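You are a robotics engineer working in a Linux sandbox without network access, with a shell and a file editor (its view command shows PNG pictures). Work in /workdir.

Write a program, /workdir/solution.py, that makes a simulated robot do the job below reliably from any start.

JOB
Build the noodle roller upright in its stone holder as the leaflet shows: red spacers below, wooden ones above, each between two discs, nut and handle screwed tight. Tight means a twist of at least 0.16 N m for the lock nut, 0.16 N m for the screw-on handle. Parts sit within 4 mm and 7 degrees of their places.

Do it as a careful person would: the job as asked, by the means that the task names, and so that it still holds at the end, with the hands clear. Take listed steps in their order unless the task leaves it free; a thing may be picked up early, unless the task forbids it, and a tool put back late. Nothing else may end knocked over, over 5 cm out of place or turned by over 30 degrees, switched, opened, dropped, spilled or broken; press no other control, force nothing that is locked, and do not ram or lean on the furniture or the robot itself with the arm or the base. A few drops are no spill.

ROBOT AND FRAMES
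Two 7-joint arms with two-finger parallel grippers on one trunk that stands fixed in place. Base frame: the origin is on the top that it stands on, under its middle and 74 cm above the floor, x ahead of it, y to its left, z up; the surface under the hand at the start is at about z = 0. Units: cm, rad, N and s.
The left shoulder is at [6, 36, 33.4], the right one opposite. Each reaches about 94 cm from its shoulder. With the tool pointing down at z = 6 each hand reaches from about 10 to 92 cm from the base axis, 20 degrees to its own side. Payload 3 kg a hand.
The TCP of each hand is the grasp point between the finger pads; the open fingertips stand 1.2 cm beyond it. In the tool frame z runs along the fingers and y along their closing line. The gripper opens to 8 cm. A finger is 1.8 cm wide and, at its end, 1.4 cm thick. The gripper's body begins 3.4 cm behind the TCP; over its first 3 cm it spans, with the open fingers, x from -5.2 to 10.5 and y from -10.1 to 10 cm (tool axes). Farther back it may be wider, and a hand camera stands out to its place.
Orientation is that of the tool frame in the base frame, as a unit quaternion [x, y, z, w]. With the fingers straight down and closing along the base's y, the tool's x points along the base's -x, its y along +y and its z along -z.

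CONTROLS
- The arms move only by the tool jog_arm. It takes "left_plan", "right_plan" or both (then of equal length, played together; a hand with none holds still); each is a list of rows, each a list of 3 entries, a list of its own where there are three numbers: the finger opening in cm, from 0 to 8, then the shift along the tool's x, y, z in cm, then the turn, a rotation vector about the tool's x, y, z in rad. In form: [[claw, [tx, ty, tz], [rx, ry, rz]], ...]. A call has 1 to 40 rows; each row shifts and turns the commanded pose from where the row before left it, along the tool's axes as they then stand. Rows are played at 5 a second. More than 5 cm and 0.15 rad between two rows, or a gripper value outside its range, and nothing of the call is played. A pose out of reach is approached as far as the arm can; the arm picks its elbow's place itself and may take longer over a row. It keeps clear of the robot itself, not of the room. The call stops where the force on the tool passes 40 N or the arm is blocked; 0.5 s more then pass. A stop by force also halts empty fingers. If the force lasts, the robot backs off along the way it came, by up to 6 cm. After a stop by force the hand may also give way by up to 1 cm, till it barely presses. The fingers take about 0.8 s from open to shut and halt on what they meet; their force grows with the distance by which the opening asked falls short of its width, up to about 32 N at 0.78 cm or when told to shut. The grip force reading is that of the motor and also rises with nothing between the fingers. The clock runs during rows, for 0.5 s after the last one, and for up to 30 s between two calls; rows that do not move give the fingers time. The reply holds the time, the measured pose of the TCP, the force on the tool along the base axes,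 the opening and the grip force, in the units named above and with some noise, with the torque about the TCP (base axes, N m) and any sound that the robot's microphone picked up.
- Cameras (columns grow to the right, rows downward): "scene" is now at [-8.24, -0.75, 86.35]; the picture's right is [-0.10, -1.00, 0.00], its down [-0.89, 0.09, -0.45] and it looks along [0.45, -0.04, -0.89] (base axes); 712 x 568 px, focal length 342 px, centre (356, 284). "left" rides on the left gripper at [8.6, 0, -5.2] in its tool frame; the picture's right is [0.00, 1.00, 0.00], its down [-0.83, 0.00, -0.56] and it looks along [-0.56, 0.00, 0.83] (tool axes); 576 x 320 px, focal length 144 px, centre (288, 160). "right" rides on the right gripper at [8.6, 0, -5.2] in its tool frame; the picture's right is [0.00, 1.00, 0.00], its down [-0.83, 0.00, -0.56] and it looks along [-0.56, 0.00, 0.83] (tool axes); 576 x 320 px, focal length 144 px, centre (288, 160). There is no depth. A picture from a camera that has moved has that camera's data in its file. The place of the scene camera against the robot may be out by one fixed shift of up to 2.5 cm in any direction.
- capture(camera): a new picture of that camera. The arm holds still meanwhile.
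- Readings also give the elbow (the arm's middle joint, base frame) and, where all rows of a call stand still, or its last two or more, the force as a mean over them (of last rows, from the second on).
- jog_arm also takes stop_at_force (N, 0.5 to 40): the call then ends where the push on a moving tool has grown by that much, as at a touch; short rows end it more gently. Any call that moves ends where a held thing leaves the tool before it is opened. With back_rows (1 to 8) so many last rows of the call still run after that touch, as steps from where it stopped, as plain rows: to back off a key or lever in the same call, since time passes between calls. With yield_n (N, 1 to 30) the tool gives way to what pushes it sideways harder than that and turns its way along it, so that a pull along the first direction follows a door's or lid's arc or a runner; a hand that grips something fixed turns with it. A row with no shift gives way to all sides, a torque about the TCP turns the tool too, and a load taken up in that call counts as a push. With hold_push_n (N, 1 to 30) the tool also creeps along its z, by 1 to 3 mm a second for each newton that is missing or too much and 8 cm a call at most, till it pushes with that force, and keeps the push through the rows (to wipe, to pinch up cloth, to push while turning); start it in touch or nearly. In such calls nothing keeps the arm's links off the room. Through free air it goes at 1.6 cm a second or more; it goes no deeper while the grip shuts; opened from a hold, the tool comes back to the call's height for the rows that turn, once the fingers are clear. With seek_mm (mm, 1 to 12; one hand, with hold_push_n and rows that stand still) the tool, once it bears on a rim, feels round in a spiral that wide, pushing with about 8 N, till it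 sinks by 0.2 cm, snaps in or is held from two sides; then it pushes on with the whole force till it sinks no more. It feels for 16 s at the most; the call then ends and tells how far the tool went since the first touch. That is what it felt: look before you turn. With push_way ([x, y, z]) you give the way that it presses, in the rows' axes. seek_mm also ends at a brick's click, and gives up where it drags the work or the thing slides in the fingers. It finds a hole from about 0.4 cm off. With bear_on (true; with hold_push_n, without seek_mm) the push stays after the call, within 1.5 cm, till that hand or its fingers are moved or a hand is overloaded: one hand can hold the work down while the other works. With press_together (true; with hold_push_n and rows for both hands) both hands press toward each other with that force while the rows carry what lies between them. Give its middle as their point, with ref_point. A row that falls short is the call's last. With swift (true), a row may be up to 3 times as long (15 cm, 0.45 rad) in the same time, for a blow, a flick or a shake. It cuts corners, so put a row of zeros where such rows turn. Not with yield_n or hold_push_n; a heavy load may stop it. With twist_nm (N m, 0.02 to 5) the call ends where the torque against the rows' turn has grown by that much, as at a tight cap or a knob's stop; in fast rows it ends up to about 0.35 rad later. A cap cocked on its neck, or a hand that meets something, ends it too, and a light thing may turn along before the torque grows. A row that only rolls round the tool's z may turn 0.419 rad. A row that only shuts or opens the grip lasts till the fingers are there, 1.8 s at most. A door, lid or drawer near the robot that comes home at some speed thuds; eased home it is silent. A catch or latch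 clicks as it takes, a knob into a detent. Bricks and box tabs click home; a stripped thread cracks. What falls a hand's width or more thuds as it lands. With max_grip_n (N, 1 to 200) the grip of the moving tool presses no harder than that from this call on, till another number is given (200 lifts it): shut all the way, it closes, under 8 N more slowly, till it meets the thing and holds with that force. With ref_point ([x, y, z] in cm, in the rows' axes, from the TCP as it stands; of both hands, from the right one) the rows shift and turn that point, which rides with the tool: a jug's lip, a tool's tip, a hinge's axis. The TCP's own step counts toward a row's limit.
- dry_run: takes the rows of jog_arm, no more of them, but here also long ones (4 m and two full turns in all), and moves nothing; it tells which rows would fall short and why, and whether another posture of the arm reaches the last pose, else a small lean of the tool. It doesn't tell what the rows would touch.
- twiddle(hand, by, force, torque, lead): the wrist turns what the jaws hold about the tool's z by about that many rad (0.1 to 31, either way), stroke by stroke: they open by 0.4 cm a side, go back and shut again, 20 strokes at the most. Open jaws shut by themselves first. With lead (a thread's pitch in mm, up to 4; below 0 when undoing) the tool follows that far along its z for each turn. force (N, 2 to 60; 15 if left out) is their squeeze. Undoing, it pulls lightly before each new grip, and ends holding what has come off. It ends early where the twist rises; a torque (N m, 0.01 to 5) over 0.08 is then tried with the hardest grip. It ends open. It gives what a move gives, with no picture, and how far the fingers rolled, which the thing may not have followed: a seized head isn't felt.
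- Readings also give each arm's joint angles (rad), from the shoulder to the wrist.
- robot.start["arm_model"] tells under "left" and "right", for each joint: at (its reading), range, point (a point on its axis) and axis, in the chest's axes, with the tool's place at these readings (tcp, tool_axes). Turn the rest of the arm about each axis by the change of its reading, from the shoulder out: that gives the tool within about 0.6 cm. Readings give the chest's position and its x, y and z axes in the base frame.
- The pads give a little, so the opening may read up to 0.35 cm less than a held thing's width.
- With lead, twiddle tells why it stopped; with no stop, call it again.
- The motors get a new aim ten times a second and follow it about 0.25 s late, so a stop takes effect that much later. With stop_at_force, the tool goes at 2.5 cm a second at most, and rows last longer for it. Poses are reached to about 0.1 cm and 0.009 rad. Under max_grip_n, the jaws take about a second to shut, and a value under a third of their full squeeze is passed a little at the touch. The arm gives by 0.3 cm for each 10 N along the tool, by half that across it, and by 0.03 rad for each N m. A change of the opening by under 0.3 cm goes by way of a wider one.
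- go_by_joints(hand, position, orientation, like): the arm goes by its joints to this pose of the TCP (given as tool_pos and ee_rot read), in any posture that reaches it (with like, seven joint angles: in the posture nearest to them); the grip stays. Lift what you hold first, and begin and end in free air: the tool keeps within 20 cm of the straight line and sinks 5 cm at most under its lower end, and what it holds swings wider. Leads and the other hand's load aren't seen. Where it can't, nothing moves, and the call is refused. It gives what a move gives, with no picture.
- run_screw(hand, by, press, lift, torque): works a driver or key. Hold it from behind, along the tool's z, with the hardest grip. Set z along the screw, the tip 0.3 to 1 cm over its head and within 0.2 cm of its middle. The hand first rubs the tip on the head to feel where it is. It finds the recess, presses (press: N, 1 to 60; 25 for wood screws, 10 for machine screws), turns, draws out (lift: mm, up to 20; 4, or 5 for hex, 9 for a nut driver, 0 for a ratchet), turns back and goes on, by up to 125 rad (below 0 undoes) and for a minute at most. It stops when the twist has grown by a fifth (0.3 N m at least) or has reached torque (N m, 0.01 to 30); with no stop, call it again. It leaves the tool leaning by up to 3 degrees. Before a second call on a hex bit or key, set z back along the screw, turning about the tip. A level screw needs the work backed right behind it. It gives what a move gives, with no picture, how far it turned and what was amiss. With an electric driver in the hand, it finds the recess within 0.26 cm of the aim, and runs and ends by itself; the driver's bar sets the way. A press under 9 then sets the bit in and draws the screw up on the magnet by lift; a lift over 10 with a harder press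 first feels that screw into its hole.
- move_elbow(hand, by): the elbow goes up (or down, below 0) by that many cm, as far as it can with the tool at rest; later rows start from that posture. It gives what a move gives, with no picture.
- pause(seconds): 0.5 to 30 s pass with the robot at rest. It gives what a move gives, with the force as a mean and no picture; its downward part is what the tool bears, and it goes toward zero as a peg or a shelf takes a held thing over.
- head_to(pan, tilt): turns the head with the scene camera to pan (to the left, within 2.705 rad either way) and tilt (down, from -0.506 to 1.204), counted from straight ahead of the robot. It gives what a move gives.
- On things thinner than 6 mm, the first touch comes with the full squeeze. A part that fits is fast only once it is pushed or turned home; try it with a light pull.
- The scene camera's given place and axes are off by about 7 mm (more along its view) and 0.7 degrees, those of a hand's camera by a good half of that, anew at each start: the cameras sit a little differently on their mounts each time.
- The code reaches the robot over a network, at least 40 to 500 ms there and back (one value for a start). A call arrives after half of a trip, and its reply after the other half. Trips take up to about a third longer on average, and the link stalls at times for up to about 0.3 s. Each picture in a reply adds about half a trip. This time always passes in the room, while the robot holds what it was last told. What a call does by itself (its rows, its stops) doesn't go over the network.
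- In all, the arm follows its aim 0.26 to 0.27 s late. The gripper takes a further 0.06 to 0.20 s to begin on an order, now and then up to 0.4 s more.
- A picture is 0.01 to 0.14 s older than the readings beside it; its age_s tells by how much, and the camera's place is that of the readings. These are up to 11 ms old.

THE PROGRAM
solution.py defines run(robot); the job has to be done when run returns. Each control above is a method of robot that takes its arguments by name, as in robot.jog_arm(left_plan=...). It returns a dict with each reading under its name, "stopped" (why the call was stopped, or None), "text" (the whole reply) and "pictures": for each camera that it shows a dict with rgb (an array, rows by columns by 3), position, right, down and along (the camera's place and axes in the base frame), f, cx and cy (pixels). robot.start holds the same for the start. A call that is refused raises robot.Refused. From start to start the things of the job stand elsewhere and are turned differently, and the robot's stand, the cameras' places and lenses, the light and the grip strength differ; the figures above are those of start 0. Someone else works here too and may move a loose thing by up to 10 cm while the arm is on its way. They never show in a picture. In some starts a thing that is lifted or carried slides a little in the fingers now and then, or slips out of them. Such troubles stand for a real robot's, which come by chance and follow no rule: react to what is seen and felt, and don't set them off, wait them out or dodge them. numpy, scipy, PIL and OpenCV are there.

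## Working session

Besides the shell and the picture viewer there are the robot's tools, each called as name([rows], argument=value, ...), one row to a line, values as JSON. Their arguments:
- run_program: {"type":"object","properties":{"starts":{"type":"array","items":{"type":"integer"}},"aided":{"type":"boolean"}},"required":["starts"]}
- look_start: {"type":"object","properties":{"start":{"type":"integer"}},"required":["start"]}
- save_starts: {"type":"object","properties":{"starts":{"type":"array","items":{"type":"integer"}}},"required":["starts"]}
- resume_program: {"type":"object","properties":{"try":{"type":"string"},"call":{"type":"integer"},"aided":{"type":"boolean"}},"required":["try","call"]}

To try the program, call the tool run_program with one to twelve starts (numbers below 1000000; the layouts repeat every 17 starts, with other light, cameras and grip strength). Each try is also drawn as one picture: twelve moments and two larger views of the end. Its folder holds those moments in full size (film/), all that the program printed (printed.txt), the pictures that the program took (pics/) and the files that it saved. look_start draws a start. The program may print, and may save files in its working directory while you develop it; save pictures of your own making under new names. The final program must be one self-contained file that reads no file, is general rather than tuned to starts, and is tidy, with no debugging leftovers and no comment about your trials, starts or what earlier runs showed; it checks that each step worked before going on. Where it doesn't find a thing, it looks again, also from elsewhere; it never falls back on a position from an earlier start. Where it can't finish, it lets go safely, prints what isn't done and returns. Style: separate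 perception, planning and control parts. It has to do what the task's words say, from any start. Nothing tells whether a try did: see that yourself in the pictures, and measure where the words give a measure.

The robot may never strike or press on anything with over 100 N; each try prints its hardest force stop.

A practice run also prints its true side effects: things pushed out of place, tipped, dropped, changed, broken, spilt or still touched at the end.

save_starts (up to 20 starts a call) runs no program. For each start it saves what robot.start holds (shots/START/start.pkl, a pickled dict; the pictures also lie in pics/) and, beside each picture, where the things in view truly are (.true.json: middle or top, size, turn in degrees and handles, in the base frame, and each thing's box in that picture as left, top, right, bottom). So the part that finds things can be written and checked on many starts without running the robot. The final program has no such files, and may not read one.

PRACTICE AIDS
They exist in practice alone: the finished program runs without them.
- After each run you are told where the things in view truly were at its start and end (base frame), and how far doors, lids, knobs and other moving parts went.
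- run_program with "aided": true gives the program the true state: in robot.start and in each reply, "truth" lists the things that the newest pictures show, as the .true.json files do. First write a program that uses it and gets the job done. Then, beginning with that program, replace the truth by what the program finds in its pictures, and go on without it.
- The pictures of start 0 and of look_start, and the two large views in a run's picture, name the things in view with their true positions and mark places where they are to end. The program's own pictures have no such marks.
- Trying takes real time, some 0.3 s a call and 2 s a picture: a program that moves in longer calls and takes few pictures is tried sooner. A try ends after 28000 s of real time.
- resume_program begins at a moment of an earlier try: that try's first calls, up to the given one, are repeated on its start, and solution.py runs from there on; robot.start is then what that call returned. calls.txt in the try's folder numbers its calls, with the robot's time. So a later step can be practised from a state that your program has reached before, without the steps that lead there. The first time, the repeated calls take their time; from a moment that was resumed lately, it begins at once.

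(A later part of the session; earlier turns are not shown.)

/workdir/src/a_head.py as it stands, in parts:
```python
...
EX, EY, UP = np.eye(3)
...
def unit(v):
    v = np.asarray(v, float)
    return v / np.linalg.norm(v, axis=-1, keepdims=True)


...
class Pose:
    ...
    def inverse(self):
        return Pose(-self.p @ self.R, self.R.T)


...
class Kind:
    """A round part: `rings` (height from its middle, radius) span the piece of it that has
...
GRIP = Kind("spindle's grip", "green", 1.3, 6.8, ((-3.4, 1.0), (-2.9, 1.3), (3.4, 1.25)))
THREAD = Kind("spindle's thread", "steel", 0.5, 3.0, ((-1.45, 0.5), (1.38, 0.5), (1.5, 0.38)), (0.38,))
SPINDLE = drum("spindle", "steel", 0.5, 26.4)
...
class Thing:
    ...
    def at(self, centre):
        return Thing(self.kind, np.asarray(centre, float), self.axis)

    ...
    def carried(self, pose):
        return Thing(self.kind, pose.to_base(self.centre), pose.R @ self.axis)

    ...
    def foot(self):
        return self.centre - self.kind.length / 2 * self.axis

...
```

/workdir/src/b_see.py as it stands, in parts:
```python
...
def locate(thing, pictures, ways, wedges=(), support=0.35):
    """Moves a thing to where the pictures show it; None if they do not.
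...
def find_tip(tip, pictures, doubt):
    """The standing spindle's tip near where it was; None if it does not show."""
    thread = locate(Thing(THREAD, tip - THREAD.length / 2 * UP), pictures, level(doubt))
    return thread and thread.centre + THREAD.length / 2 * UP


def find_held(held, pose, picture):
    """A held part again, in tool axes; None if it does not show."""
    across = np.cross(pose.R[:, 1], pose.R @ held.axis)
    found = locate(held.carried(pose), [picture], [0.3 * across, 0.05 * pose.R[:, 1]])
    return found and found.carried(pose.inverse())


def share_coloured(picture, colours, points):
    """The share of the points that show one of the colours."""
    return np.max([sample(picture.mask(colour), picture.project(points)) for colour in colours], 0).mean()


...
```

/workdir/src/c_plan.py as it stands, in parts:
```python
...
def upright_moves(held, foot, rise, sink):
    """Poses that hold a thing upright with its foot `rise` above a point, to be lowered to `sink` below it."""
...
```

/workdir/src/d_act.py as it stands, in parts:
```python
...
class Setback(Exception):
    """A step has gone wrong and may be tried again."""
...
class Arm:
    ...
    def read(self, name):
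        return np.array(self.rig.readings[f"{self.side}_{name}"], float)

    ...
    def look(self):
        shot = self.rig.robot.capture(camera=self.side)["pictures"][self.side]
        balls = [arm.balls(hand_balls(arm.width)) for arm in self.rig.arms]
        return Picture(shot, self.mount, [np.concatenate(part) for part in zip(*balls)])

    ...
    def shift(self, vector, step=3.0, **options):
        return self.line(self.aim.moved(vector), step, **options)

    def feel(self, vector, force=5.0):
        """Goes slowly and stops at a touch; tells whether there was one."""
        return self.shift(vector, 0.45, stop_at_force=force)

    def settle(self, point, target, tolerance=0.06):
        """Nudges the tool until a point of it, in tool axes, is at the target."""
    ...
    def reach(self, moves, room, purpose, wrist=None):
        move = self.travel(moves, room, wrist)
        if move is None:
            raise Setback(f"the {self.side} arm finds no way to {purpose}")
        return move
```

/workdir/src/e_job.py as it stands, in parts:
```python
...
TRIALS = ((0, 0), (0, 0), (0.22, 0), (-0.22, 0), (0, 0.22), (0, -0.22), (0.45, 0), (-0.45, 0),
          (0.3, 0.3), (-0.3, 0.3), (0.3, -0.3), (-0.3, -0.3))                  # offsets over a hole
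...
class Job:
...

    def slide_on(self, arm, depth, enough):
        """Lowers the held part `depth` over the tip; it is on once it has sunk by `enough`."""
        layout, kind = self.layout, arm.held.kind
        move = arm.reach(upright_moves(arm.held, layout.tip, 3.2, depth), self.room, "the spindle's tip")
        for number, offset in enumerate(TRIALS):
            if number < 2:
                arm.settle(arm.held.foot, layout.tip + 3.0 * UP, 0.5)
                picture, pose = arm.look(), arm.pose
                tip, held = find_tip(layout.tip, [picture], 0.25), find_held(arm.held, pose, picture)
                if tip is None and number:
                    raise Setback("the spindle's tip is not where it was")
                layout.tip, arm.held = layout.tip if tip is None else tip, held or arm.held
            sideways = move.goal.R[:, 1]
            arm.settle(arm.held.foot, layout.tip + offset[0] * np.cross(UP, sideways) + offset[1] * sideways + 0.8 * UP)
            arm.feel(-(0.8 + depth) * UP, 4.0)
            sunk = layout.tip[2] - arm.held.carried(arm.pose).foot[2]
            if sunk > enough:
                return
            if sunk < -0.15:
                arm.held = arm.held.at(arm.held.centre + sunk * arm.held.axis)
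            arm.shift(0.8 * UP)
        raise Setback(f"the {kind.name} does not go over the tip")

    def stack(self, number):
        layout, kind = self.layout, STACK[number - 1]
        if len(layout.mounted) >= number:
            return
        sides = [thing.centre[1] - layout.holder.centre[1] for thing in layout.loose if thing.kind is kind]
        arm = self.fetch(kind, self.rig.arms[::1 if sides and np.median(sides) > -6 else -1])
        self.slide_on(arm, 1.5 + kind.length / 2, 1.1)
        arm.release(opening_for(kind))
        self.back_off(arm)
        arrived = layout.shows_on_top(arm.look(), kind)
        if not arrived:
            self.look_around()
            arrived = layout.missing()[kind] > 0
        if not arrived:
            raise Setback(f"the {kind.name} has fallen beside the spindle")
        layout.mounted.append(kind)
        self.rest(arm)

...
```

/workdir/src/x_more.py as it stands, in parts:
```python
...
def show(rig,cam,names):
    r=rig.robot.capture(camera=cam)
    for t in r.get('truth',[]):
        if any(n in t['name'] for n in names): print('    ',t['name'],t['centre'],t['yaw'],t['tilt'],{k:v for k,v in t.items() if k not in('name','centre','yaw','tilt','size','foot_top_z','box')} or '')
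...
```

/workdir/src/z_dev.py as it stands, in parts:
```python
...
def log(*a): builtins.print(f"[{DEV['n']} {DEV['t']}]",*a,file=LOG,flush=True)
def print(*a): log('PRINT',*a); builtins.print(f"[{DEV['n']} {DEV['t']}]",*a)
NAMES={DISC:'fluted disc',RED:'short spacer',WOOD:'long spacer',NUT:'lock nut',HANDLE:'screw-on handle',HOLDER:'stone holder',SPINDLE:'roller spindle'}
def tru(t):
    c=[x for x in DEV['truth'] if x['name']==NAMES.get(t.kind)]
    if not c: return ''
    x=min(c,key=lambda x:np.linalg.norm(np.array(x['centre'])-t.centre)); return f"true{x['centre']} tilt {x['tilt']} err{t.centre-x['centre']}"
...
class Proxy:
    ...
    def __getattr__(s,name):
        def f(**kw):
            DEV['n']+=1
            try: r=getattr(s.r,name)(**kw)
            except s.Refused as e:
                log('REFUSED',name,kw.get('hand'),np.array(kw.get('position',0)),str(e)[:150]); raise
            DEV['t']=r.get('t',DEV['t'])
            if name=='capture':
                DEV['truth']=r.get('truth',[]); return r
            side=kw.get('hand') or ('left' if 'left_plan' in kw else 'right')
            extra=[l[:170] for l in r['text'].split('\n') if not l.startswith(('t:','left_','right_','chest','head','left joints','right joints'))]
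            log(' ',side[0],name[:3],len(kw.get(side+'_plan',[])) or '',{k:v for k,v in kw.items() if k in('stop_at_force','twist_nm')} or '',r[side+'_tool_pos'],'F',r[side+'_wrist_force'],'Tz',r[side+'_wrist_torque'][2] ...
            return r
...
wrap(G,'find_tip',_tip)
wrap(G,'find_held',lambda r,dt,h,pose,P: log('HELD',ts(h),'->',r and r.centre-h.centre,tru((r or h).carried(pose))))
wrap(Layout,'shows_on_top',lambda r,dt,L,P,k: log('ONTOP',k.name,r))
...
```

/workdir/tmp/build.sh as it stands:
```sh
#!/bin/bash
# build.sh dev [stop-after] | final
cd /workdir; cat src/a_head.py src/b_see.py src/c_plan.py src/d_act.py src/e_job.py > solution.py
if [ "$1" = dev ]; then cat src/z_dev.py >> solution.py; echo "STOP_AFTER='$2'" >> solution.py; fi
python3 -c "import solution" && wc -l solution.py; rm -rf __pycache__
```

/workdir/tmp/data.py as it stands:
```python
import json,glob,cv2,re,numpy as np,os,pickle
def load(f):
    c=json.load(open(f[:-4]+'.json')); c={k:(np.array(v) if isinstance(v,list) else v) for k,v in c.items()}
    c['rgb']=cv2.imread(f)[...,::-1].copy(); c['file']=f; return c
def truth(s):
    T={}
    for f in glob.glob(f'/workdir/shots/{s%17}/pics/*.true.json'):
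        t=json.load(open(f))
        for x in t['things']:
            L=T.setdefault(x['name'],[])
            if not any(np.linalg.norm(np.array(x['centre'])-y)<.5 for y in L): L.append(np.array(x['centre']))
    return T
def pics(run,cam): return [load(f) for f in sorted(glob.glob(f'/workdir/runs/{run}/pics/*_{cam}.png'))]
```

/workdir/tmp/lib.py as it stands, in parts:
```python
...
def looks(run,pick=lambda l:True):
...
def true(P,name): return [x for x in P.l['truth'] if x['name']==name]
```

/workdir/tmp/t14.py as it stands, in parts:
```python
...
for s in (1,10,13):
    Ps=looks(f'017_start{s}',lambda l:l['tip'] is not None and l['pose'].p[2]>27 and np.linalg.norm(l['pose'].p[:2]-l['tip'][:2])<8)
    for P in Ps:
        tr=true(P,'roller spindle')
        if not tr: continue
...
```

View /workdir/tmp/a.png

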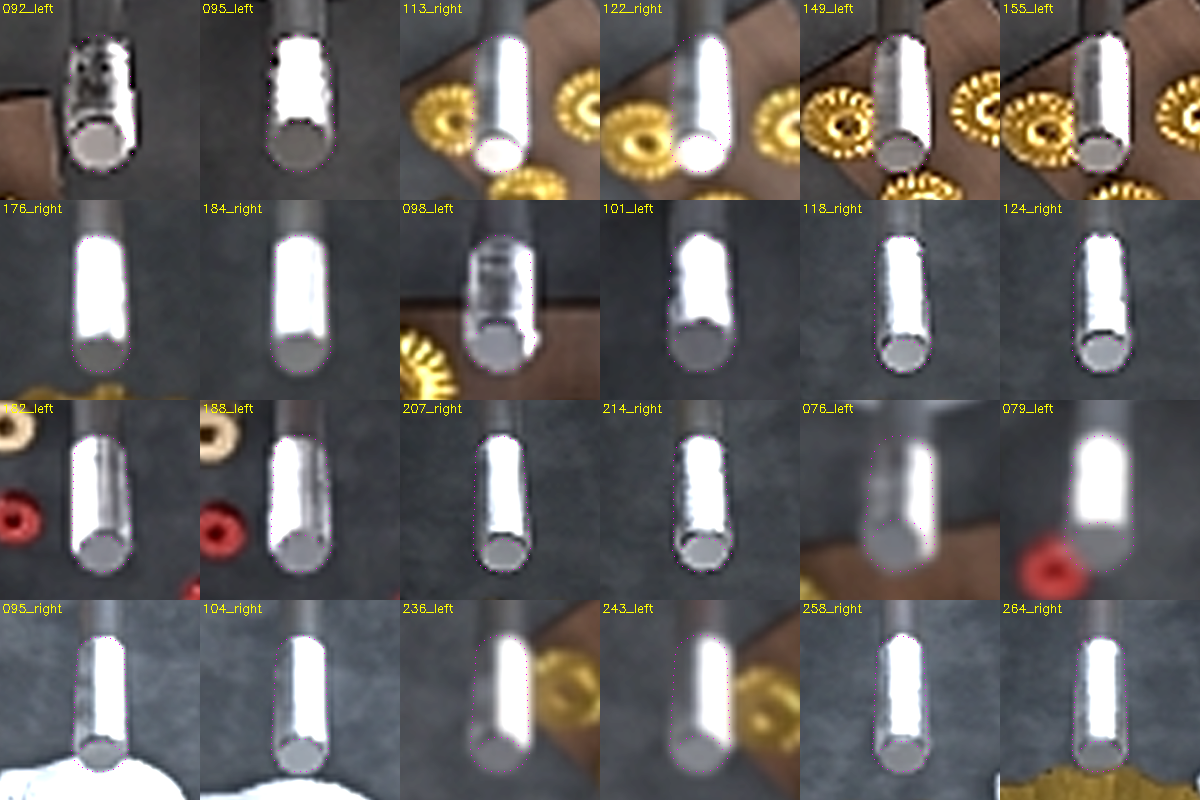

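```bash
cd /workdir/tmp; cat > t15.py <<'EOF'
from lib import *
import lib
D=[]
for s in (1,10,13):
    for P in looks(f'017_start{s}',lambda l:l['tip'] is not None and l['pose'].p[2]>27 and np.linalg.norm(l['pose'].p[:2]-l['tip'][:2])<8):
        tr=true(P,'roller spindle')
        if tr: D.append((s,P,np.r_[tr[0]['centre'][:2],27.4]))
for lo,ch,r in ((-1.45,1.38,.38),(-1.3,1.38,.38),(-1.3,1.45,.42),(-1.3,1.42,.4),(-1.2,1.45,.42),(-1.2,1.42,.4),(-1.3,1.45,.45),(-1.1,1.45,.42)):
    lib.THREAD=Kind('t','steel',.5,3.,((lo,.5),(ch,.5),(1.5,r)),(r,))
    A=[];b=[]
    for s,P,c in D:
        t=find_tip(c,[P],.3); v=unit((c-P.stated.p)*(1,1,0))
        for i in (0,1):
            row=np.zeros(7); row[2*(1,10,13).index(s)+i]=1; row[6]=v[i]; A.append(row); b.append((t-c)[i])
    x=np.linalg.lstsq(np.array(A),b,rcond=None)[0]; print(lo,ch,r,x.round(3),np.std(np.array(A)@x-b).round(3))
EOF
python3 t15.py
```

```text
-1.45 1.38 0.38 [-0.09 -0.06  0.06  0.05  0.08  0.05 -0.08] 0.031
-1.3 1.38 0.38 [-0.09 -0.07  0.06  0.05  0.09  0.05 -0.12] 0.035
-1.3 1.45 0.42 [-0.09 -0.06  0.08  0.05  0.08  0.05 -0.14] 0.04
-1.3 1.42 0.4 [-0.09 -0.06  0.07  0.04  0.09  0.05 -0.13] 0.039
-1.2 1.45 0.42 [-0.09 -0.05  0.08  0.05  0.08  0.05 -0.16] 0.043
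-1.2 1.42 0.4 [-0.09 -0.06  0.08  0.05  0.09  0.06 -0.15] 0.044
-1.3 1.45 0.45 [-0.09 -0.05  0.08  0.05  0.08  0.05 -0.13] 0.04
-1.1 1.45 0.42 [-0.09 -0.05  0.08  0.06  0.07  0.05 -0.18] 0.049
```

```bash
cd /workdir/tmp; sed -i 's/^for lo,ch,r in .*/for lo,ch,top,r in ((-1.55,1.3,1.42,.38),(-1.55,1.35,1.45,.4),(-1.6,1.38,1.5,.38),(-1.6,1.3,1.5,.38),(-1.55,1.3,1.4,.42),(-1.55,1.35,1.4,.45)):/; s/lib.THREAD=.*/lib.THREAD=Kind("t","steel",.5,2*top,((lo,.5),(ch,.5),(top,r)),(r,))/; s/t=find_tip(c,\[P\],.3);/t=locate(Thing(lib.THREAD,c-1.5*UP),[P],level(.3)).centre;/; s/print(lo,ch,r/print(lo,ch,top,r/' t15.py; python3 t15.py
```

```text
-1.55 1.3 1.42 0.38 [-0.09 -0.06  0.06  0.05  0.07  0.05 -0.01] 0.032
-1.55 1.35 1.45 0.4 [-0.09 -0.06  0.06  0.04  0.08  0.06 -0.03] 0.032
-1.6 1.38 1.5 0.38 [-0.1  -0.06  0.06  0.04  0.07  0.06 -0.04] 0.034
-1.6 1.3 1.5 0.38 [-0.1  -0.05  0.06  0.05  0.07  0.06 -0.02] 0.033
-1.55 1.3 1.4 0.42 [-0.09 -0.06  0.06  0.04  0.08  0.06 -0.01] 0.034
-1.55 1.35 1.4 0.45 [-0.09 -0.06  0.07  0.04  0.08  0.06 -0.02] 0.035
```

```bash
cd /workdir; python3 - <<'EOF'
p='src/a_head.py'; s=open(p).read()
s=s.replace("((-1.45, 0.5), (1.38, 0.5), (1.5, 0.38))","((-1.6, 0.5), (1.3, 0.5), (1.5, 0.38))")
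open(p,'w').write(s)
p='src/b_see.py'; s=open(p).read()
old=s[s.index("def find_held("):s.index("def share_coloured")]
s=s.replace(old,'''def find_held(held, pose, picture, way):
    """A held part again, in tool axes, if it may have slid that way; None if it does not show."""
    found = locate(held.carried(pose), [picture], [0.4 * pose.R @ way, 0.05 * pose.R[:, 1]])
    return found and found.carried(pose.inverse())


''')
open(p,'w').write(s)
p='src/e_job.py'; s=open(p).read()
old=s[s.index("    def slide_on("):s.index("    def stack(")]
s=s.replace(old,'''    def sight_load(self, arm, way, least):
        """Looks at the tip and at the part held over it, which may have slid that way in the fingers."""
        layout = self.layout
        arm.settle(arm.held.foot, layout.tip + 3.0 * UP, 0.5)
        picture, pose = arm.look(), arm.pose
        tip, held = find_tip(layout.tip, [picture], 0.25), find_held(arm.held, pose, picture, way)
        if tip is None:
            raise Setback("the spindle's tip is not where it was")
        layout.tip = tip if np.linalg.norm(tip - layout.tip) > 0.2 else (tip + layout.tip) / 2
        if held and np.linalg.norm(held.centre - arm.held.centre) > least:
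            arm.held = held

    def slide_on(self, arm, depth, enough):
        """Lowers the held part `depth` over the tip; it is on once it has sunk by `enough`."""
        layout, kind = self.layout, arm.held.kind
        move = arm.reach(upright_moves(arm.held, layout.tip, 3.2, depth), self.room, "the spindle's tip")
        sideways = move.goal.R[:, 1]
        for number, offset in enumerate(TRIALS):
            if number == 0:
                self.sight_load(arm, arm.held.axis, 0.3)
            if number == 1:
                self.sight_load(arm, np.cross(EY, arm.held.axis), 0.0)
            arm.settle(arm.held.foot, layout.tip + offset[0] * np.cross(UP, sideways) + offset[1] * sideways + 0.8 * UP)
            arm.feel(-(0.8 + depth) * UP, 4.0)
            sunk = layout.tip[2] - arm.held.carried(arm.pose).foot[2]
            if sunk > enough:
                return
            if number == 0:
                arm.held = arm.held.at(arm.held.centre + min(sunk, 0.0) * arm.held.axis)
            arm.shift(0.8 * UP)
        raise Setback(f"the {kind.name} does not go over the tip")

''')
open(p,'w').write(s)
p='src/z_dev.py'; s=open(p).read()
s=s.replace("lambda r,dt,h,pose,P: log('HELD'","lambda r,dt,h,pose,P,way: log('HELD'")
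s=s.replace("'Tz',r[side+'_wrist_torque'][2]","'T',r[side+'_wrist_torque']")
s=s.replace("tru((r or h).carried(pose))","tru(h.carried(pose))")
s=s.replace("def print(*a): log('PRINT',*a); builtins.print(f\"[{DEV['n']} {DEV['t']}]\",*a)","def print(*a): log('PRINT',*a); builtins.print(f\"[{DEV['n']} {DEV['t']}]\",*[str(x)[:900 if 'Trace' in str(x) or 'File' in str(x) else 130] for x in a])")
open(p,'w').write(s)
EOF
tmp/build.sh dev ""; cat > tmp/lg.sh <<'EOF'
#!/bin/bash
# lg.sh run [from] [to] : compact log
f=/workdir/runs/$1/log.txt
awk -v a=${2:-0} -v b=${3:-99999} '{n=substr($1,2)+0; if(n>=a&&n<=b) print}' $f | cut -c1-${W:-190}
EOF
chmod +x tmp/lg.sh
```

```text
1642 solution.py
```

run_program(starts=[0,2,4,7], aided=true)

```text
start 0: the program ran to its end; ended at 1269 s after 692 calls; force stops 0; side effects: nr disc6 was dropped, not set down; nr disc1 was dropped, not set down; nr disc5 was dropped, not set down; nr disc4 was dropped, not set down; picture: runs/018_start0/film.png
truly, at the start (base frame, cm): roller spindle middle [20.4, 18.0, 1.0], turned 147.0 degrees; fluted disc middle [27.0, -20.9, 2.2], turned -100.0 degrees; short spacer middle [32.3, 6.1, 0.6], turned 79.0 degrees; fluted disc middle [25.7, -29.0, 2.2], turned -100.0 degrees; short spacer middle [32.7, 18.7, 0.6], turned -86.0 degrees; fluted disc middle [24.3, -37.1, 2.2], turned -100.0 degrees; short spacer middle [42.6, 7.5, 0.6], turned -32.0 degrees; fluted disc middle [22.9, -45.2, 2.2], turned -100.0 degrees; long spacer middle [32.7, 12.5, 1.3], turned 170.0 degrees; fluted disc middle [34.2, -26.3, 2.2], turned -100.0 degrees; long spacer middle [26.7, 0.9, 1.3], turned -89.0 degrees; fluted disc middle [32.8, -34.4, 2.2], turned -100.0 degrees; long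 spacer middle [47.7, 20.0, 1.3], turned -71.0 degrees; fluted disc middle [31.5, -42.5, 2.2], turned -100.0 degrees; lock nut middle [38.0, 26.3, 0.6], turned -79.0 degrees; screw-on handle middle [43.8, 26.9, 4.0], turned -82.0 degrees
truly, at the end (base frame, cm): roller spindle middle [36.6, -8.5, 14.2], turned -92.0 degrees; fluted disc middle [36.6, -8.5, 21.1], turned 133.0 degrees; fluted disc middle [36.6, -8.5, 14.8], turned 50.0 degrees; fluted disc middle [36.6, -8.5, 24.2], turned 106.0 degrees; fluted disc middle [36.6, -8.5, 18.0], turned -164.0 degrees; long spacer middle [36.6, -8.5, 22.7], turned 166.0 degrees; fluted disc middle [36.5, -8.5, 13.0], turned 138.0 degrees; long spacer middle [36.7, -8.5, 16.4], turned -61.0 degrees; fluted disc middle [36.5, -8.5, 11.1], turned 81.0 degrees; long spacer middle [36.7, -8.5, 19.5], turned -18.0 degrees; fluted disc middle [36.6, -8.4, 9.3], turned 167.0 degrees; lock nut middle [36.6, -8.5, 25.3], turned -22.0 degrees; screw-on handle middle [36.6, -8.5, 29.9], turned -113.0 degrees; peg board middle [28.9, -33.7, 1.2], turned -100.0 degrees
[692 1268.9] The roller stands in its holder, with the nut and the handle tight.
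[692 1268.9] real 2953

start 2: the program ran to its end; ended at 578 s after 299 calls; force stops 0; side effects: none; picture: runs/018_start2/film.png
truly, at the start (base frame, cm): roller spindle middle [14.7, 0.4, 1.0], turned 154.0 degrees; fluted disc middle [29.5, -29.3, 2.2], turned -98.0 degrees; short spacer middle [36.6, -7.3, 0.6], turned -112.0 degrees; fluted disc middle [28.4, -37.4, 2.2], turned -98.0 degrees; short spacer middle [29.5, 3.3, 0.6], turned -99.0 degrees; fluted disc middle [27.3, -45.5, 2.2], turned -98.0 degrees; short spacer middle [34.6, 1.4, 0.6], turned -88.0 degrees; fluted disc middle [26.2, -53.7, 2.2], turned -98.0 degrees; long spacer middle [22.9, -9.8, 1.3], turned -75.0 degrees; fluted disc middle [36.9, -34.4, 2.2], turned -98.0 degrees; long spacer middle [45.9, -4.7, 1.3], turned 142.0 degrees; fluted disc middle [35.8, -42.6, 2.2], turned -98.0 degrees; long spacer middle [45.6, 4.5, 1.3], turned -59.0 degrees; fluted disc middle [34.7, -50.7, 2.2], turned -98.0 degrees; lock nut middle [23.3, 14.2, 0.6], turned -97.0 degrees; screw-on handle middle [51.5, 15.8, 4.0], turned 49.0 degrees
truly, at the end (base frame, cm): roller spindle middle [10.5, -18.9, 1.1], turned -12.0 degrees; fluted disc middle [29.5, -29.3, 2.2], turned -98.0 degrees; short spacer middle [36.6, -7.3, 0.6], turned -112.0 degrees; fluted disc middle [28.4, -37.4, 2.2], turned -98.0 degrees; short spacer middle [29.5, 3.3, 0.6], turned -99.0 degrees; fluted disc middle [27.3, -45.5, 2.2], turned -98.0 degrees; short spacer middle [34.6, 1.4, 0.6], turned -88.0 degrees; fluted disc middle [26.2, -53.7, 2.2], turned -98.0 degrees; long spacer middle [22.9, -9.8, 1.3], turned -75.0 degrees; fluted disc middle [36.9, -34.4, 2.2], turned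 -98.0 degrees; long spacer middle [45.9, -4.7, 1.3], turned 142.0 degrees; fluted disc middle [35.8, -42.6, 2.2], turned -98.0 degrees; long spacer middle [45.6, 4.5, 1.3], turned -59.0 degrees; fluted disc middle [34.7, -50.7, 2.2], turned -98.0 degrees; lock nut middle [23.3, 14.2, 0.6], turned -97.0 degrees; screw-on handle middle [51.5, 15.8, 4.0], turned 49.0 degrees
[88 158.1] Setback in standing the spindle in the holder: the holder or the spindle's grip is not where it should be
[143 277.4] Setback in standing the spindle in the holder: no spindle is within reach
[193 373.1] Setback in standing the spindle in the holder: the spindle or a part beside it is no longer where it was
[244 471.0] Setback in standing the spindle in the holder: the spindle or a part beside it is no longer where it was
[297 574.7] Setback in standing the spindle in the holder: the spindle or a part beside it is no longer where it was
[299 577.9] Not done: standing the spindle in the holder; part 1 of the stack (disc); part 2 of the stack (red spacer); part 3 of the stack (d
[299 577.9] real 848

start 4: the program ran to its end; ended at 1319 s after 872 calls; force stops 0; side effects: nr disc1 was dropped, not set down; nr disc4 was dropped, not set down; nr disc2 was dropped, not set down; nr disc6 was dropped, not set down; picture: runs/018_start4/film.png
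truly, at the start (base frame, cm): roller spindle middle [14.6, 6.0, 1.0], turned -167.0 degrees; fluted disc middle [25.5, -26.1, 2.2], turned -69.0 degrees; short spacer middle [31.3, 3.5, 0.6], turned -91.0 degrees; fluted disc middle [28.6, -33.7, 2.2], turned -69.0 degrees; short spacer middle [30.6, 14.6, 0.6], turned -114.0 degrees; fluted disc middle [31.6, -41.4, 2.2], turned -69.0 degrees; short spacer middle [44.6, 13.0, 0.6], turned -145.0 degrees; fluted disc middle [34.6, -49.0, 2.2], turned -69.0 degrees; long spacer middle [26.5, 1.3, 1.3], turned -94.0 degrees; fluted disc middle [34.5, -27.0, 2.2], turned -69.0 degrees; long spacer middle [39.8, 4.3, 1.3], turned -9.0 degrees; fluted disc middle [37.5, -34.6, 2.2], turned -69.0 degrees; long spacer middle [38.1, 17.2, 1.3], turned -67.0 degrees; fluted disc middle [40.5, -42.3, 2.2], turned -69.0 degrees; lock nut middle [35.9, 24.3, 0.6], turned -113.0 degrees; screw-on handle middle [46.1, 23.9, 4.0], turned -120.0 degrees
truly, at the end (base frame, cm): roller spindle middle [36.5, -8.5, 14.2], turned -26.0 degrees; fluted disc middle [36.6, -8.6, 18.0], turned -96.0 degrees; fluted disc middle [36.5, -8.6, 11.1], turned -101.0 degrees; fluted disc middle [36.5, -8.6, 14.8], turned -158.0 degrees; fluted disc middle [36.6, -8.5, 24.2], turned -38.0 degrees; long spacer middle [36.6, -8.5, 19.5], turned -65.0 degrees; fluted disc middle [36.5, -8.5, 13.0], turned -94.0 degrees; long spacer middle [36.6, -8.5, 16.4], turned -41.0 degrees; fluted disc middle [36.6, -8.6, 21.1], turned -67.0 degrees; long spacer middle [36.6, -8.5, 22.7], turned -38.0 degrees; fluted disc middle [36.6, -8.5, 9.3], turned -39.0 degrees; lock nut middle [36.6, -8.5, 25.3], turned -113.0 degrees; screw-on handle middle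 [36.6, -8.5, 29.9], turned -150.0 degrees; peg board middle [33.8, -36.1, 1.2], turned -69.0 degrees
[50 113.5] Setback in standing the spindle in the holder: the holder or the spindle's grip is not where it should be
[872 1318.8] The roller stands in its holder, with the nut and the handle tight.
[872 1318.8] real 2989

start 7: the program ran to its end; ended at 2063 s after 1266 calls; force stops 0; side effects: nr disc5 was dropped, not set down; nr disc4 was dropped, not set down; nr disc3 was dropped, not set down; nr disc6 was dropped, not set down; picture: runs/018_start7/film.png
truly, at the start (base frame, cm): roller spindle middle [12.4, 4.1, 1.0], turned 161.0 degrees; fluted disc middle [28.5, -32.3, 2.2], turned -111.0 degrees; short spacer middle [38.4, -9.1, 0.6], turned -81.0 degrees; fluted disc middle [25.5, -39.9, 2.2], turned -111.0 degrees; short spacer middle [38.6, 10.8, 0.6], turned -86.0 degrees; fluted disc middle [22.6, -47.6, 2.2], turned -111.0 degrees; short spacer middle [30.7, 5.5, 0.6], turned 76.0 degrees; long spacer middle [23.9, -0.6, 1.3], turned -107.0 degrees; fluted disc middle [34.5, -38.9, 2.2], turned -111.0 degrees; long spacer middle [42.0, -4.3, 1.3], turned -81.0 degrees; fluted disc middle [31.6, -46.6, 2.2], turned -111.0 degrees; long spacer middle [35.9, 1.2, 1.3], turned -91.0 degrees; fluted disc middle [28.6, -54.3, 2.2], turned -111.0 degrees; lock nut middle [30.0, 17.5, 0.6], turned -93.0 degrees; screw-on handle middle [42.7, 16.0, 4.0], turned -59.0 degrees; stone holder middle [36.5, -18.5, 2.5], turned -90.0 degrees
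truly, at the end (base frame, cm): roller spindle middle [36.6, -18.5, 14.2], turned -116.0 degrees; fluted disc middle [36.5, -18.5, 18.0], turned -115.0 degrees; fluted disc middle [36.6, -18.6, 24.2], turned -171.0 degrees; fluted disc middle [36.6, -18.5, 21.1], turned -141.0 degrees; fluted disc middle [36.5, -18.5, 9.3], turned -18.0 degrees; long spacer middle [36.6, -18.5, 16.4], turned -99.0 degrees; fluted disc middle [36.5, -18.5, 14.8], turned 127.0 degrees; long spacer middle [36.6, -18.5, 22.7], turned -108.0 degrees; fluted disc middle [36.6, -18.6, 11.1], turned -143.0 degrees; long spacer middle [36.6, -18.6, 19.5], turned -76.0 degrees; fluted disc middle [36.6, -18.5, 13.0], turned -107.0 degrees; lock nut middle [36.6, -18.5, 25.3], turned -123.0 degrees; screw-on handle middle [36.6, -18.5, 29.9], turned 29.0 degrees; peg board middle [27.8, -45.2, 1.2], turned -111.0 degrees; stone holder middle [36.5, -18.5, 2.5], turned -90.0 degrees; leaflet middle [58.4, -15.9, 13.3], turned -81.0 degrees
[310 461.9] Setback in part 8 of the stack (wooden spacer): the wooden spacer or a part beside it is no longer where it was
[369 570.7] Setback in part 8 of the stack (wooden spacer): the wooden spacer is not in the fingers
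[493 781.5] Setback in part 11 of the stack (disc): the fingers met something beside the disc
[538 858.3] Setback in part 11 of the stack (disc): the fingers met something beside the disc
[581 933.5] Setback in part 11 of the stack (disc): the fingers met something beside the disc
[671 1084.3] Setback in part 13 of the stack (disc): the fingers met something beside the disc
[709 1156.8] Setback in part 13 of the stack (disc): the fingers met something beside the disc
[984 1580.8] Setback in screwing the handle tight: the handle does not go over the tip
[1103 1764.1] Setback in screwing the handle tight: the handle does not go over the tip
[1266 2063.2] The roller stands in its holder, with the nut and the handle tight.
[1266 2063.2] real 4420
```

```bash
cd /workdir; nproc; for s in 0 4 7; do echo == $s; grep -E "STEP" runs/018_start$s/log.txt | sed 's/STEP//; s/of the stack//' | tr '\n' ' ' | cut -c1-900; echo; done; grep -hiE "thud|sound|click|crack" runs/018_start0/log.txt | cut -c1-30,120-330 | head -30
```

```text
2
== 0
[0 0]  finding the parts [49 90.2]  standing the spindle in the holder [85 190.6]  part 1  (disc) [116 238.1]  part 2  (red spacer) [140 282.1]  part 3  (disc) [181 339.0]  part 4  (red spacer) [205 384.3]  part 5  (disc) [287 480.7]  part 6  (red spacer) [331 549.9]  part 7  (disc) [352 590.5]  part 8  (wooden spacer) [376 635.5]  part 9  (disc) [401 678.7]  part 10  (wooden spacer) [424 724.6]  part 11  (disc) [448 770.1]  part 12  (wooden spacer) [474 817.1]  part 13  (disc) [498 858.6]  screwing the lock nut tight [601 1074.6]  screwing the handle tight [688 1257.7]  the last check 

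== 4
[0 0]  finding the parts [33 64.7]  standing the spindle in the holder [121 272.9]  part 1  (disc) [140 306.1]  part 2  (red spacer) [163 345.6]  part 3  (disc) [235 413.2]  part 4  (red spacer) [254 448.6]  part 5  (disc) [327 516.8]  part 6  (red spacer) [352 559.3]  part 7  (disc) [416 618.7]  part 8  (wooden spacer) [439 657.4]  part 9  (disc) [510 736.4]  part 10  (wooden spacer) [534 778.4]  part 11  (disc) [599 840.1]  part 12  (wooden spacer) [621 881.5]  part 13  (disc) [675 928.2]  screwing the lock nut tight [782 1139.5]  screwing the handle tight [867 1306.9]  the last check 

== 7
[0 0]  finding the parts [46 74.3]  standing the spindle in the holder [80 163.6]  part 1  (disc) [103 198.9]  part 2  (red spacer) [134 244.8]  part 3  (disc) [169 287.1]  part 4  (red spacer) [193 325.2]  part 5  (disc) [237 368.9]  part 6  (red spacer) [261 409.9]  part 7  (disc) [305 456.0]  part 8  (wooden spacer) [438 697.9]  part 9  (disc) [465 736.4]  part 10  (wooden spacer) [487 773.5]  part 11  (disc) [643 1036.4]  part 12  (wooden spacer) [665 1075.1]  part 13  (disc) [767 1262.3]  screwing the lock nut tight [914 1492.7]  screwing the handle tight [1262 2052.9]  the last check 

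[112 229.5]   r jog 3  [36.64,
[134 269.1]   l jog 3  [36.62,
[177 330.0]   r jog 3  [36.59,
[199 371.4]   l jog 3  [36.58,
[283 471.2]   r jog 3  [36.51,
[349 583.7]   r jog 3  [36.5, 
```

```bash
cd /workdir; echo == 2; W=200 tmp/lg.sh 018_start2 25 90 | grep -vE '^\[[0-9 .]*\]        |LOOK' | tail -32; echo == 4;  W=200 tmp/lg.sh 018_start4 32 52 | grep -vE '^\[[0-9 .]*\]        |LOOK'
```

```text
== 2
[66 98.3]   r go_   [41.98, -45.97, 32.97] F [0.4, 0.2, 0.2] T [-0.02, 0.02, -0.01] w 8.01 q7 -1.358 
[66 98.3] TRAVEL right 0.1s of 9 cost 0.0 q [ 0.88 -1.01 -0.96  2.54 -0.78  1.41 -1.36]
[67 98.3] SURVEY True 10.6s pics 2+8 missing {} holder [ 36.66 -18.53   2.5 ]  [-50.38  68.51  -5.51  47.51  26.5 ]
[67 98.3] CALIB 1.9s [(array([-0.01,  0.32,  0.32]), array([ 0.17, -0.2 ,  0.04])), (array([ 0.24, -0.24, -0.4 ]), array([-0.12, -0.01, -0.13]))]
[67 98.3] SURVEY True 10.9s pics 2+8 missing {} holder [ 36.5  -18.43   2.5 ]  [-49.47  67.6   -9.61  51.61  26.5 ]
[67 98.3] STEP standing the spindle in the holder
[69 123.7]   l jog 1  [42.01, 36.0, 33.01] F [0.2, 0.1, 0.6] T [0.02, 0.0, 0.04] w 3.52 q7 -1.943 
[70 125.9]   l go_   [35.48, 16.9, 13.1] F [0.6, 0.0, -0.2] T [0.0, -0.02, 0.01] w 3.52 q7 -2.365 
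[71 127.4]   l go_   [24.8, 4.13, 9.43] F [-0.4, -0.2, 0.2] T [0.02, 0.02, -0.01] w 3.52 q7 -2.574 
[72 128.9]   l go_   [12.54, -8.32, 15.55] F [0.6, 0.5, -0.4] T [-0.01, 0.03, -0.01] w 3.52 q7 -2.786 
[72 128.9] TRAVEL left 0.1s of 8 cost 2.17 q [-0.04  0.86  1.5   2.39 -1.02  1.17 -2.79]
[73 133.1]   l jog 17 {'stop_at_force': 5.0} [12.57, -8.36, 8.56] F [0.0, -0.4, 0.6] T [0.01, -0.03, 0.0] w 3.52 q7 -2.724 
[74 133.1] NEAR spindle [14.68  0.41  0.83] [-0.25 -0.97 -0.04] moved [ 0.09 -0.02 -0.04] true[14.7, 0.4, 1.0] tilt 93 err[-0.02  0.01 -0.17]
[75 134.6]   l jog 2  [12.49, -8.33, 8.57] F [0.5, -0.3, -0.1] T [-0.03, 0.01, -0.01] w 3.52 q7 -2.742 
[76 138.7]   l jog 17 {'stop_at_force': 6.0} [12.44, -8.48, 1.48] F [-0.2, 0.2, -0.2] T [-0.04, 0.0, -0.06] w 3.52 q7 -2.674 
[77 139.8]   l jog 2  [12.48, -8.3, 1.5] F [0.3, 0.0, 0.4] T [0.01, -0.01, -0.01] w 3.52 q7 -2.674 
[78 141.4]   l jog 2  [12.47, -8.31, 1.5] F [-0.5, -0.6, 0.4] T [0.01, -0.07, 0.02] w 0.91 q7 -2.674 
[79 143.1]   l jog 5  [12.42, -8.4, 8.65] F [0.7, 0.6, -0.8] T [-0.05, 0.03, -0.02] w 0.97 q7 -2.738 
[80 145.4]   l go_   [21.26, -18.27, 18.76] F [0.6, 0.1, -0.8] T [0.0, -0.12, 0.01] w 0.94 q7 -2.456 
[81 145.4] REFUSED go_by_joints left [ 36.5  -17.35  31.15] it found no way there; nothing moved
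[82 148.7]   l go_   [31.14, -24.24, 32.81] F [-0.8, -0.4, -1.7] T [0.01, -0.23, -0.01] w 0.95 q7 -1.485 
[83 151.9]   l go_   [36.49, -17.34, 31.1] F [0.6, -0.6, -2.4] T [0.13, 0.0, -0.01] w 0.94 q7 -0.466 
[83 151.9] TRAVEL left 0.4s of 48 cost 0.0 q [-0.45  1.12  1.57  2.13  2.44  0.14 -0.47]
[84 153.9]   r go_   [33.79, -35.65, 30.3] F [0.1, 0.5, 1.1] T [0.02, 0.0, -0.03] w 8.01 q7 -0.738 
[84 153.9] TRAVEL right 0.2s of 60 cost 2.0 q [ 0.62 -1.35 -0.88  2.96 -0.59  1.16 -0.74]
[86 156.3]   r go_   [39.55, -29.04, 24.02] F [0.7, -0.3, 0.0] T [0.05, 0.02, 0.0] w 8.01 q7 -1.19 
[86 156.3] TRAVEL right 0.3s of 57 cost 0.0 q [ 1.2  -1.12 -1.25  2.75 -0.71  1.09 -1.19]
[88 158.1]   r go_   [42.01, -46.05, 33.0] F [-0.6, -0.9, 0.4] T [0.03, -0.02, 0.0] w 8.01 q7 -1.356 
[88 158.1] TRAVEL right 0.1s of 9 cost 0.0 q [ 0.88 -1.02 -0.96  2.54 -0.78  1.41 -1.36]
[88 158.1] PRINT Setback in standing the spindle in the holder: the holder or the spindle's grip is not where it should be
[89 159.5]   r jog 3  [42.0, -45.99, 33.04] F [-0.9, 0.0, -0.1] T [0.02, -0.02, 0.04] w 8.01 q7 -1.354 
[90 159.5] REFUSED go_by_joints left [ 14.72 -10.71  24.81] it found no way there; nothing moved
== 4
[32 64.7]   r go_   [42.03, -46.02, 33.04] F [0.3, 0.2, -1.1] T [-0.05, 0.0, 0.01] w 7.99 q7 -1.477 
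[32 64.7] TRAVEL right 0.1s of 9 cost 0.0 q [ 0.73 -0.86 -0.87  2.56 -0.64  1.28 -1.48]
[33 64.7] SURVEY True 7.8s pics 2+8 missing {} holder [36.81 -8.48  2.5 ]  [-48.85  66.99  17.34  24.66  26.5 ]
[33 64.7] CALIB 1.3s [(array([-0.1 ,  0.2 , -0.25]), array([-0.45, -0.21, -0.25])), (array([ 0.38, -0.34, -0.59]), array([ 0.09, -0.03, -0.18]))]
[33 64.7] SURVEY True 9.8s pics 2+8 missing {} holder [36.52 -8.45  2.5 ]  [-48.62  66.75  15.94  26.06  26.5 ]
[33 64.7] STEP standing the spindle in the holder
[35 85.8]   l jog 1  [41.97, 36.02, 33.01] F [-0.1, 1.2, -0.5] T [-0.02, -0.02, 0.02] w 3.53 q7 -1.946 
[36 88.6]   l go_   [28.35, -1.64, 14.14] F [0.8, -0.3, 0.4] T [0.0, 0.02, -0.05] w 3.53 q7 -2.239 
[37 90.3]   l go_   [18.2, -2.15, 8.4] F [0.7, 1.0, 0.3] T [0.0, 0.01, 0.04] w 3.53 q7 -2.295 
[37 90.3] TRAVEL left 0.2s of 25 cost 1.12 q [-0.11  0.49  1.19  2.63 -1.02  0.55 -2.29]
[38 90.3] NEAR spindle [14.57  6.07  0.82] [ 0.41 -0.91 -0.04] moved [ 0.2   0.09 -0.04] true[14.6, 6.0, 1.0] tilt 93 err[-0.03  0.07 -0.18]
[39 91.9]   l jog 2  [18.25, -2.14, 8.4] F [-0.4, -0.2, -0.4] T [0.02, -0.02, -0.01] w 3.53 q7 -2.314 
[40 96.1]   l jog 17 {'stop_at_force': 6.0} [18.25, -2.11, 1.35] F [0.6, 0.0, -0.5] T [-0.01, -0.03, -0.02] w 3.53 q7 -2.098 
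[41 97.9]   l jog 2  [18.25, -2.11, 1.35] F [-1.1, -0.4, 0.1] T [-0.06, -0.03, 0.05] w 0.94 q7 -2.096 
[42 99.7]   l jog 5  [18.31, -2.11, 8.35] F [0.4, 0.4, -1.6] T [-0.13, -0.06, -0.01] w 0.94 q7 -2.32 
[43 102.9]   l go_   [26.83, -19.95, 28.16] F [-1.2, 0.1, -1.6] T [-0.14, -0.03, -0.01] w 0.94 q7 -1.499 
[44 104.7]   l go_   [33.6, -16.93, 38.33] F [0.2, 0.0, -1.7] T [0.06, 0.05, 0.0] w 0.94 q7 -0.84 
[45 106.1]   l go_   [35.69, -8.19, 31.13] F [-0.1, -0.7, -1.8] T [0.04, 0.05, -0.01] w 0.94 q7 -0.827 
[45 106.1] TRAVEL left 0.3s of 48 cost 0.0 q [-0.32  0.68  1.61  2.62 -2.42  1.8  -0.83]
[46 108.0]   r go_   [30.01, -34.14, 37.88] F [-0.6, 0.0, -0.3] T [-0.02, -0.03, 0.01] w 7.99 q7 -0.866 
[46 108.0] TRAVEL right 0.2s of 60 cost 3.2 q [ 0.43 -1.37 -0.48  2.9  -0.18  1.31 -0.87]
[48 111.3]   r go_   [40.45, -22.02, 26.58] F [0.2, -1.9, -0.4] T [0.0, -0.01, 0.0] w 7.99 q7 -0.915 
[48 111.3] TRAVEL right 0.2s of 51 cost 0.4 q [ 1.48 -1.23 -1.25  2.67 -0.81  1.15 -0.92]
[50 113.5]   r go_   [41.99, -45.99, 32.97] F [-1.0, -0.5, 0.5] T [-0.02, -0.01, 0.02] w 7.99 q7 -1.26 
[50 113.5] TRAVEL right 0.1s of 9 cost 0.0 q [ 1.   -1.17 -1.01  2.52 -0.89  1.53 -1.26]
[50 113.5] PRINT Setback in standing the spindle in the holder: the holder or the spindle's grip is not where it should be
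[51 114.9]   r jog 3  [42.02, -45.98, 32.97] F [0.6, -0.5, -0.1] T [0.0, 0.01, 0.0] w 7.99 q7 -1.258 
[52 116.6]   l go_   [38.89, -7.76, 41.43] F [-0.4, 0.1, -1.8] T [-0.05, 0.02, 0.01] w 0.94 q7 -1.236 
```

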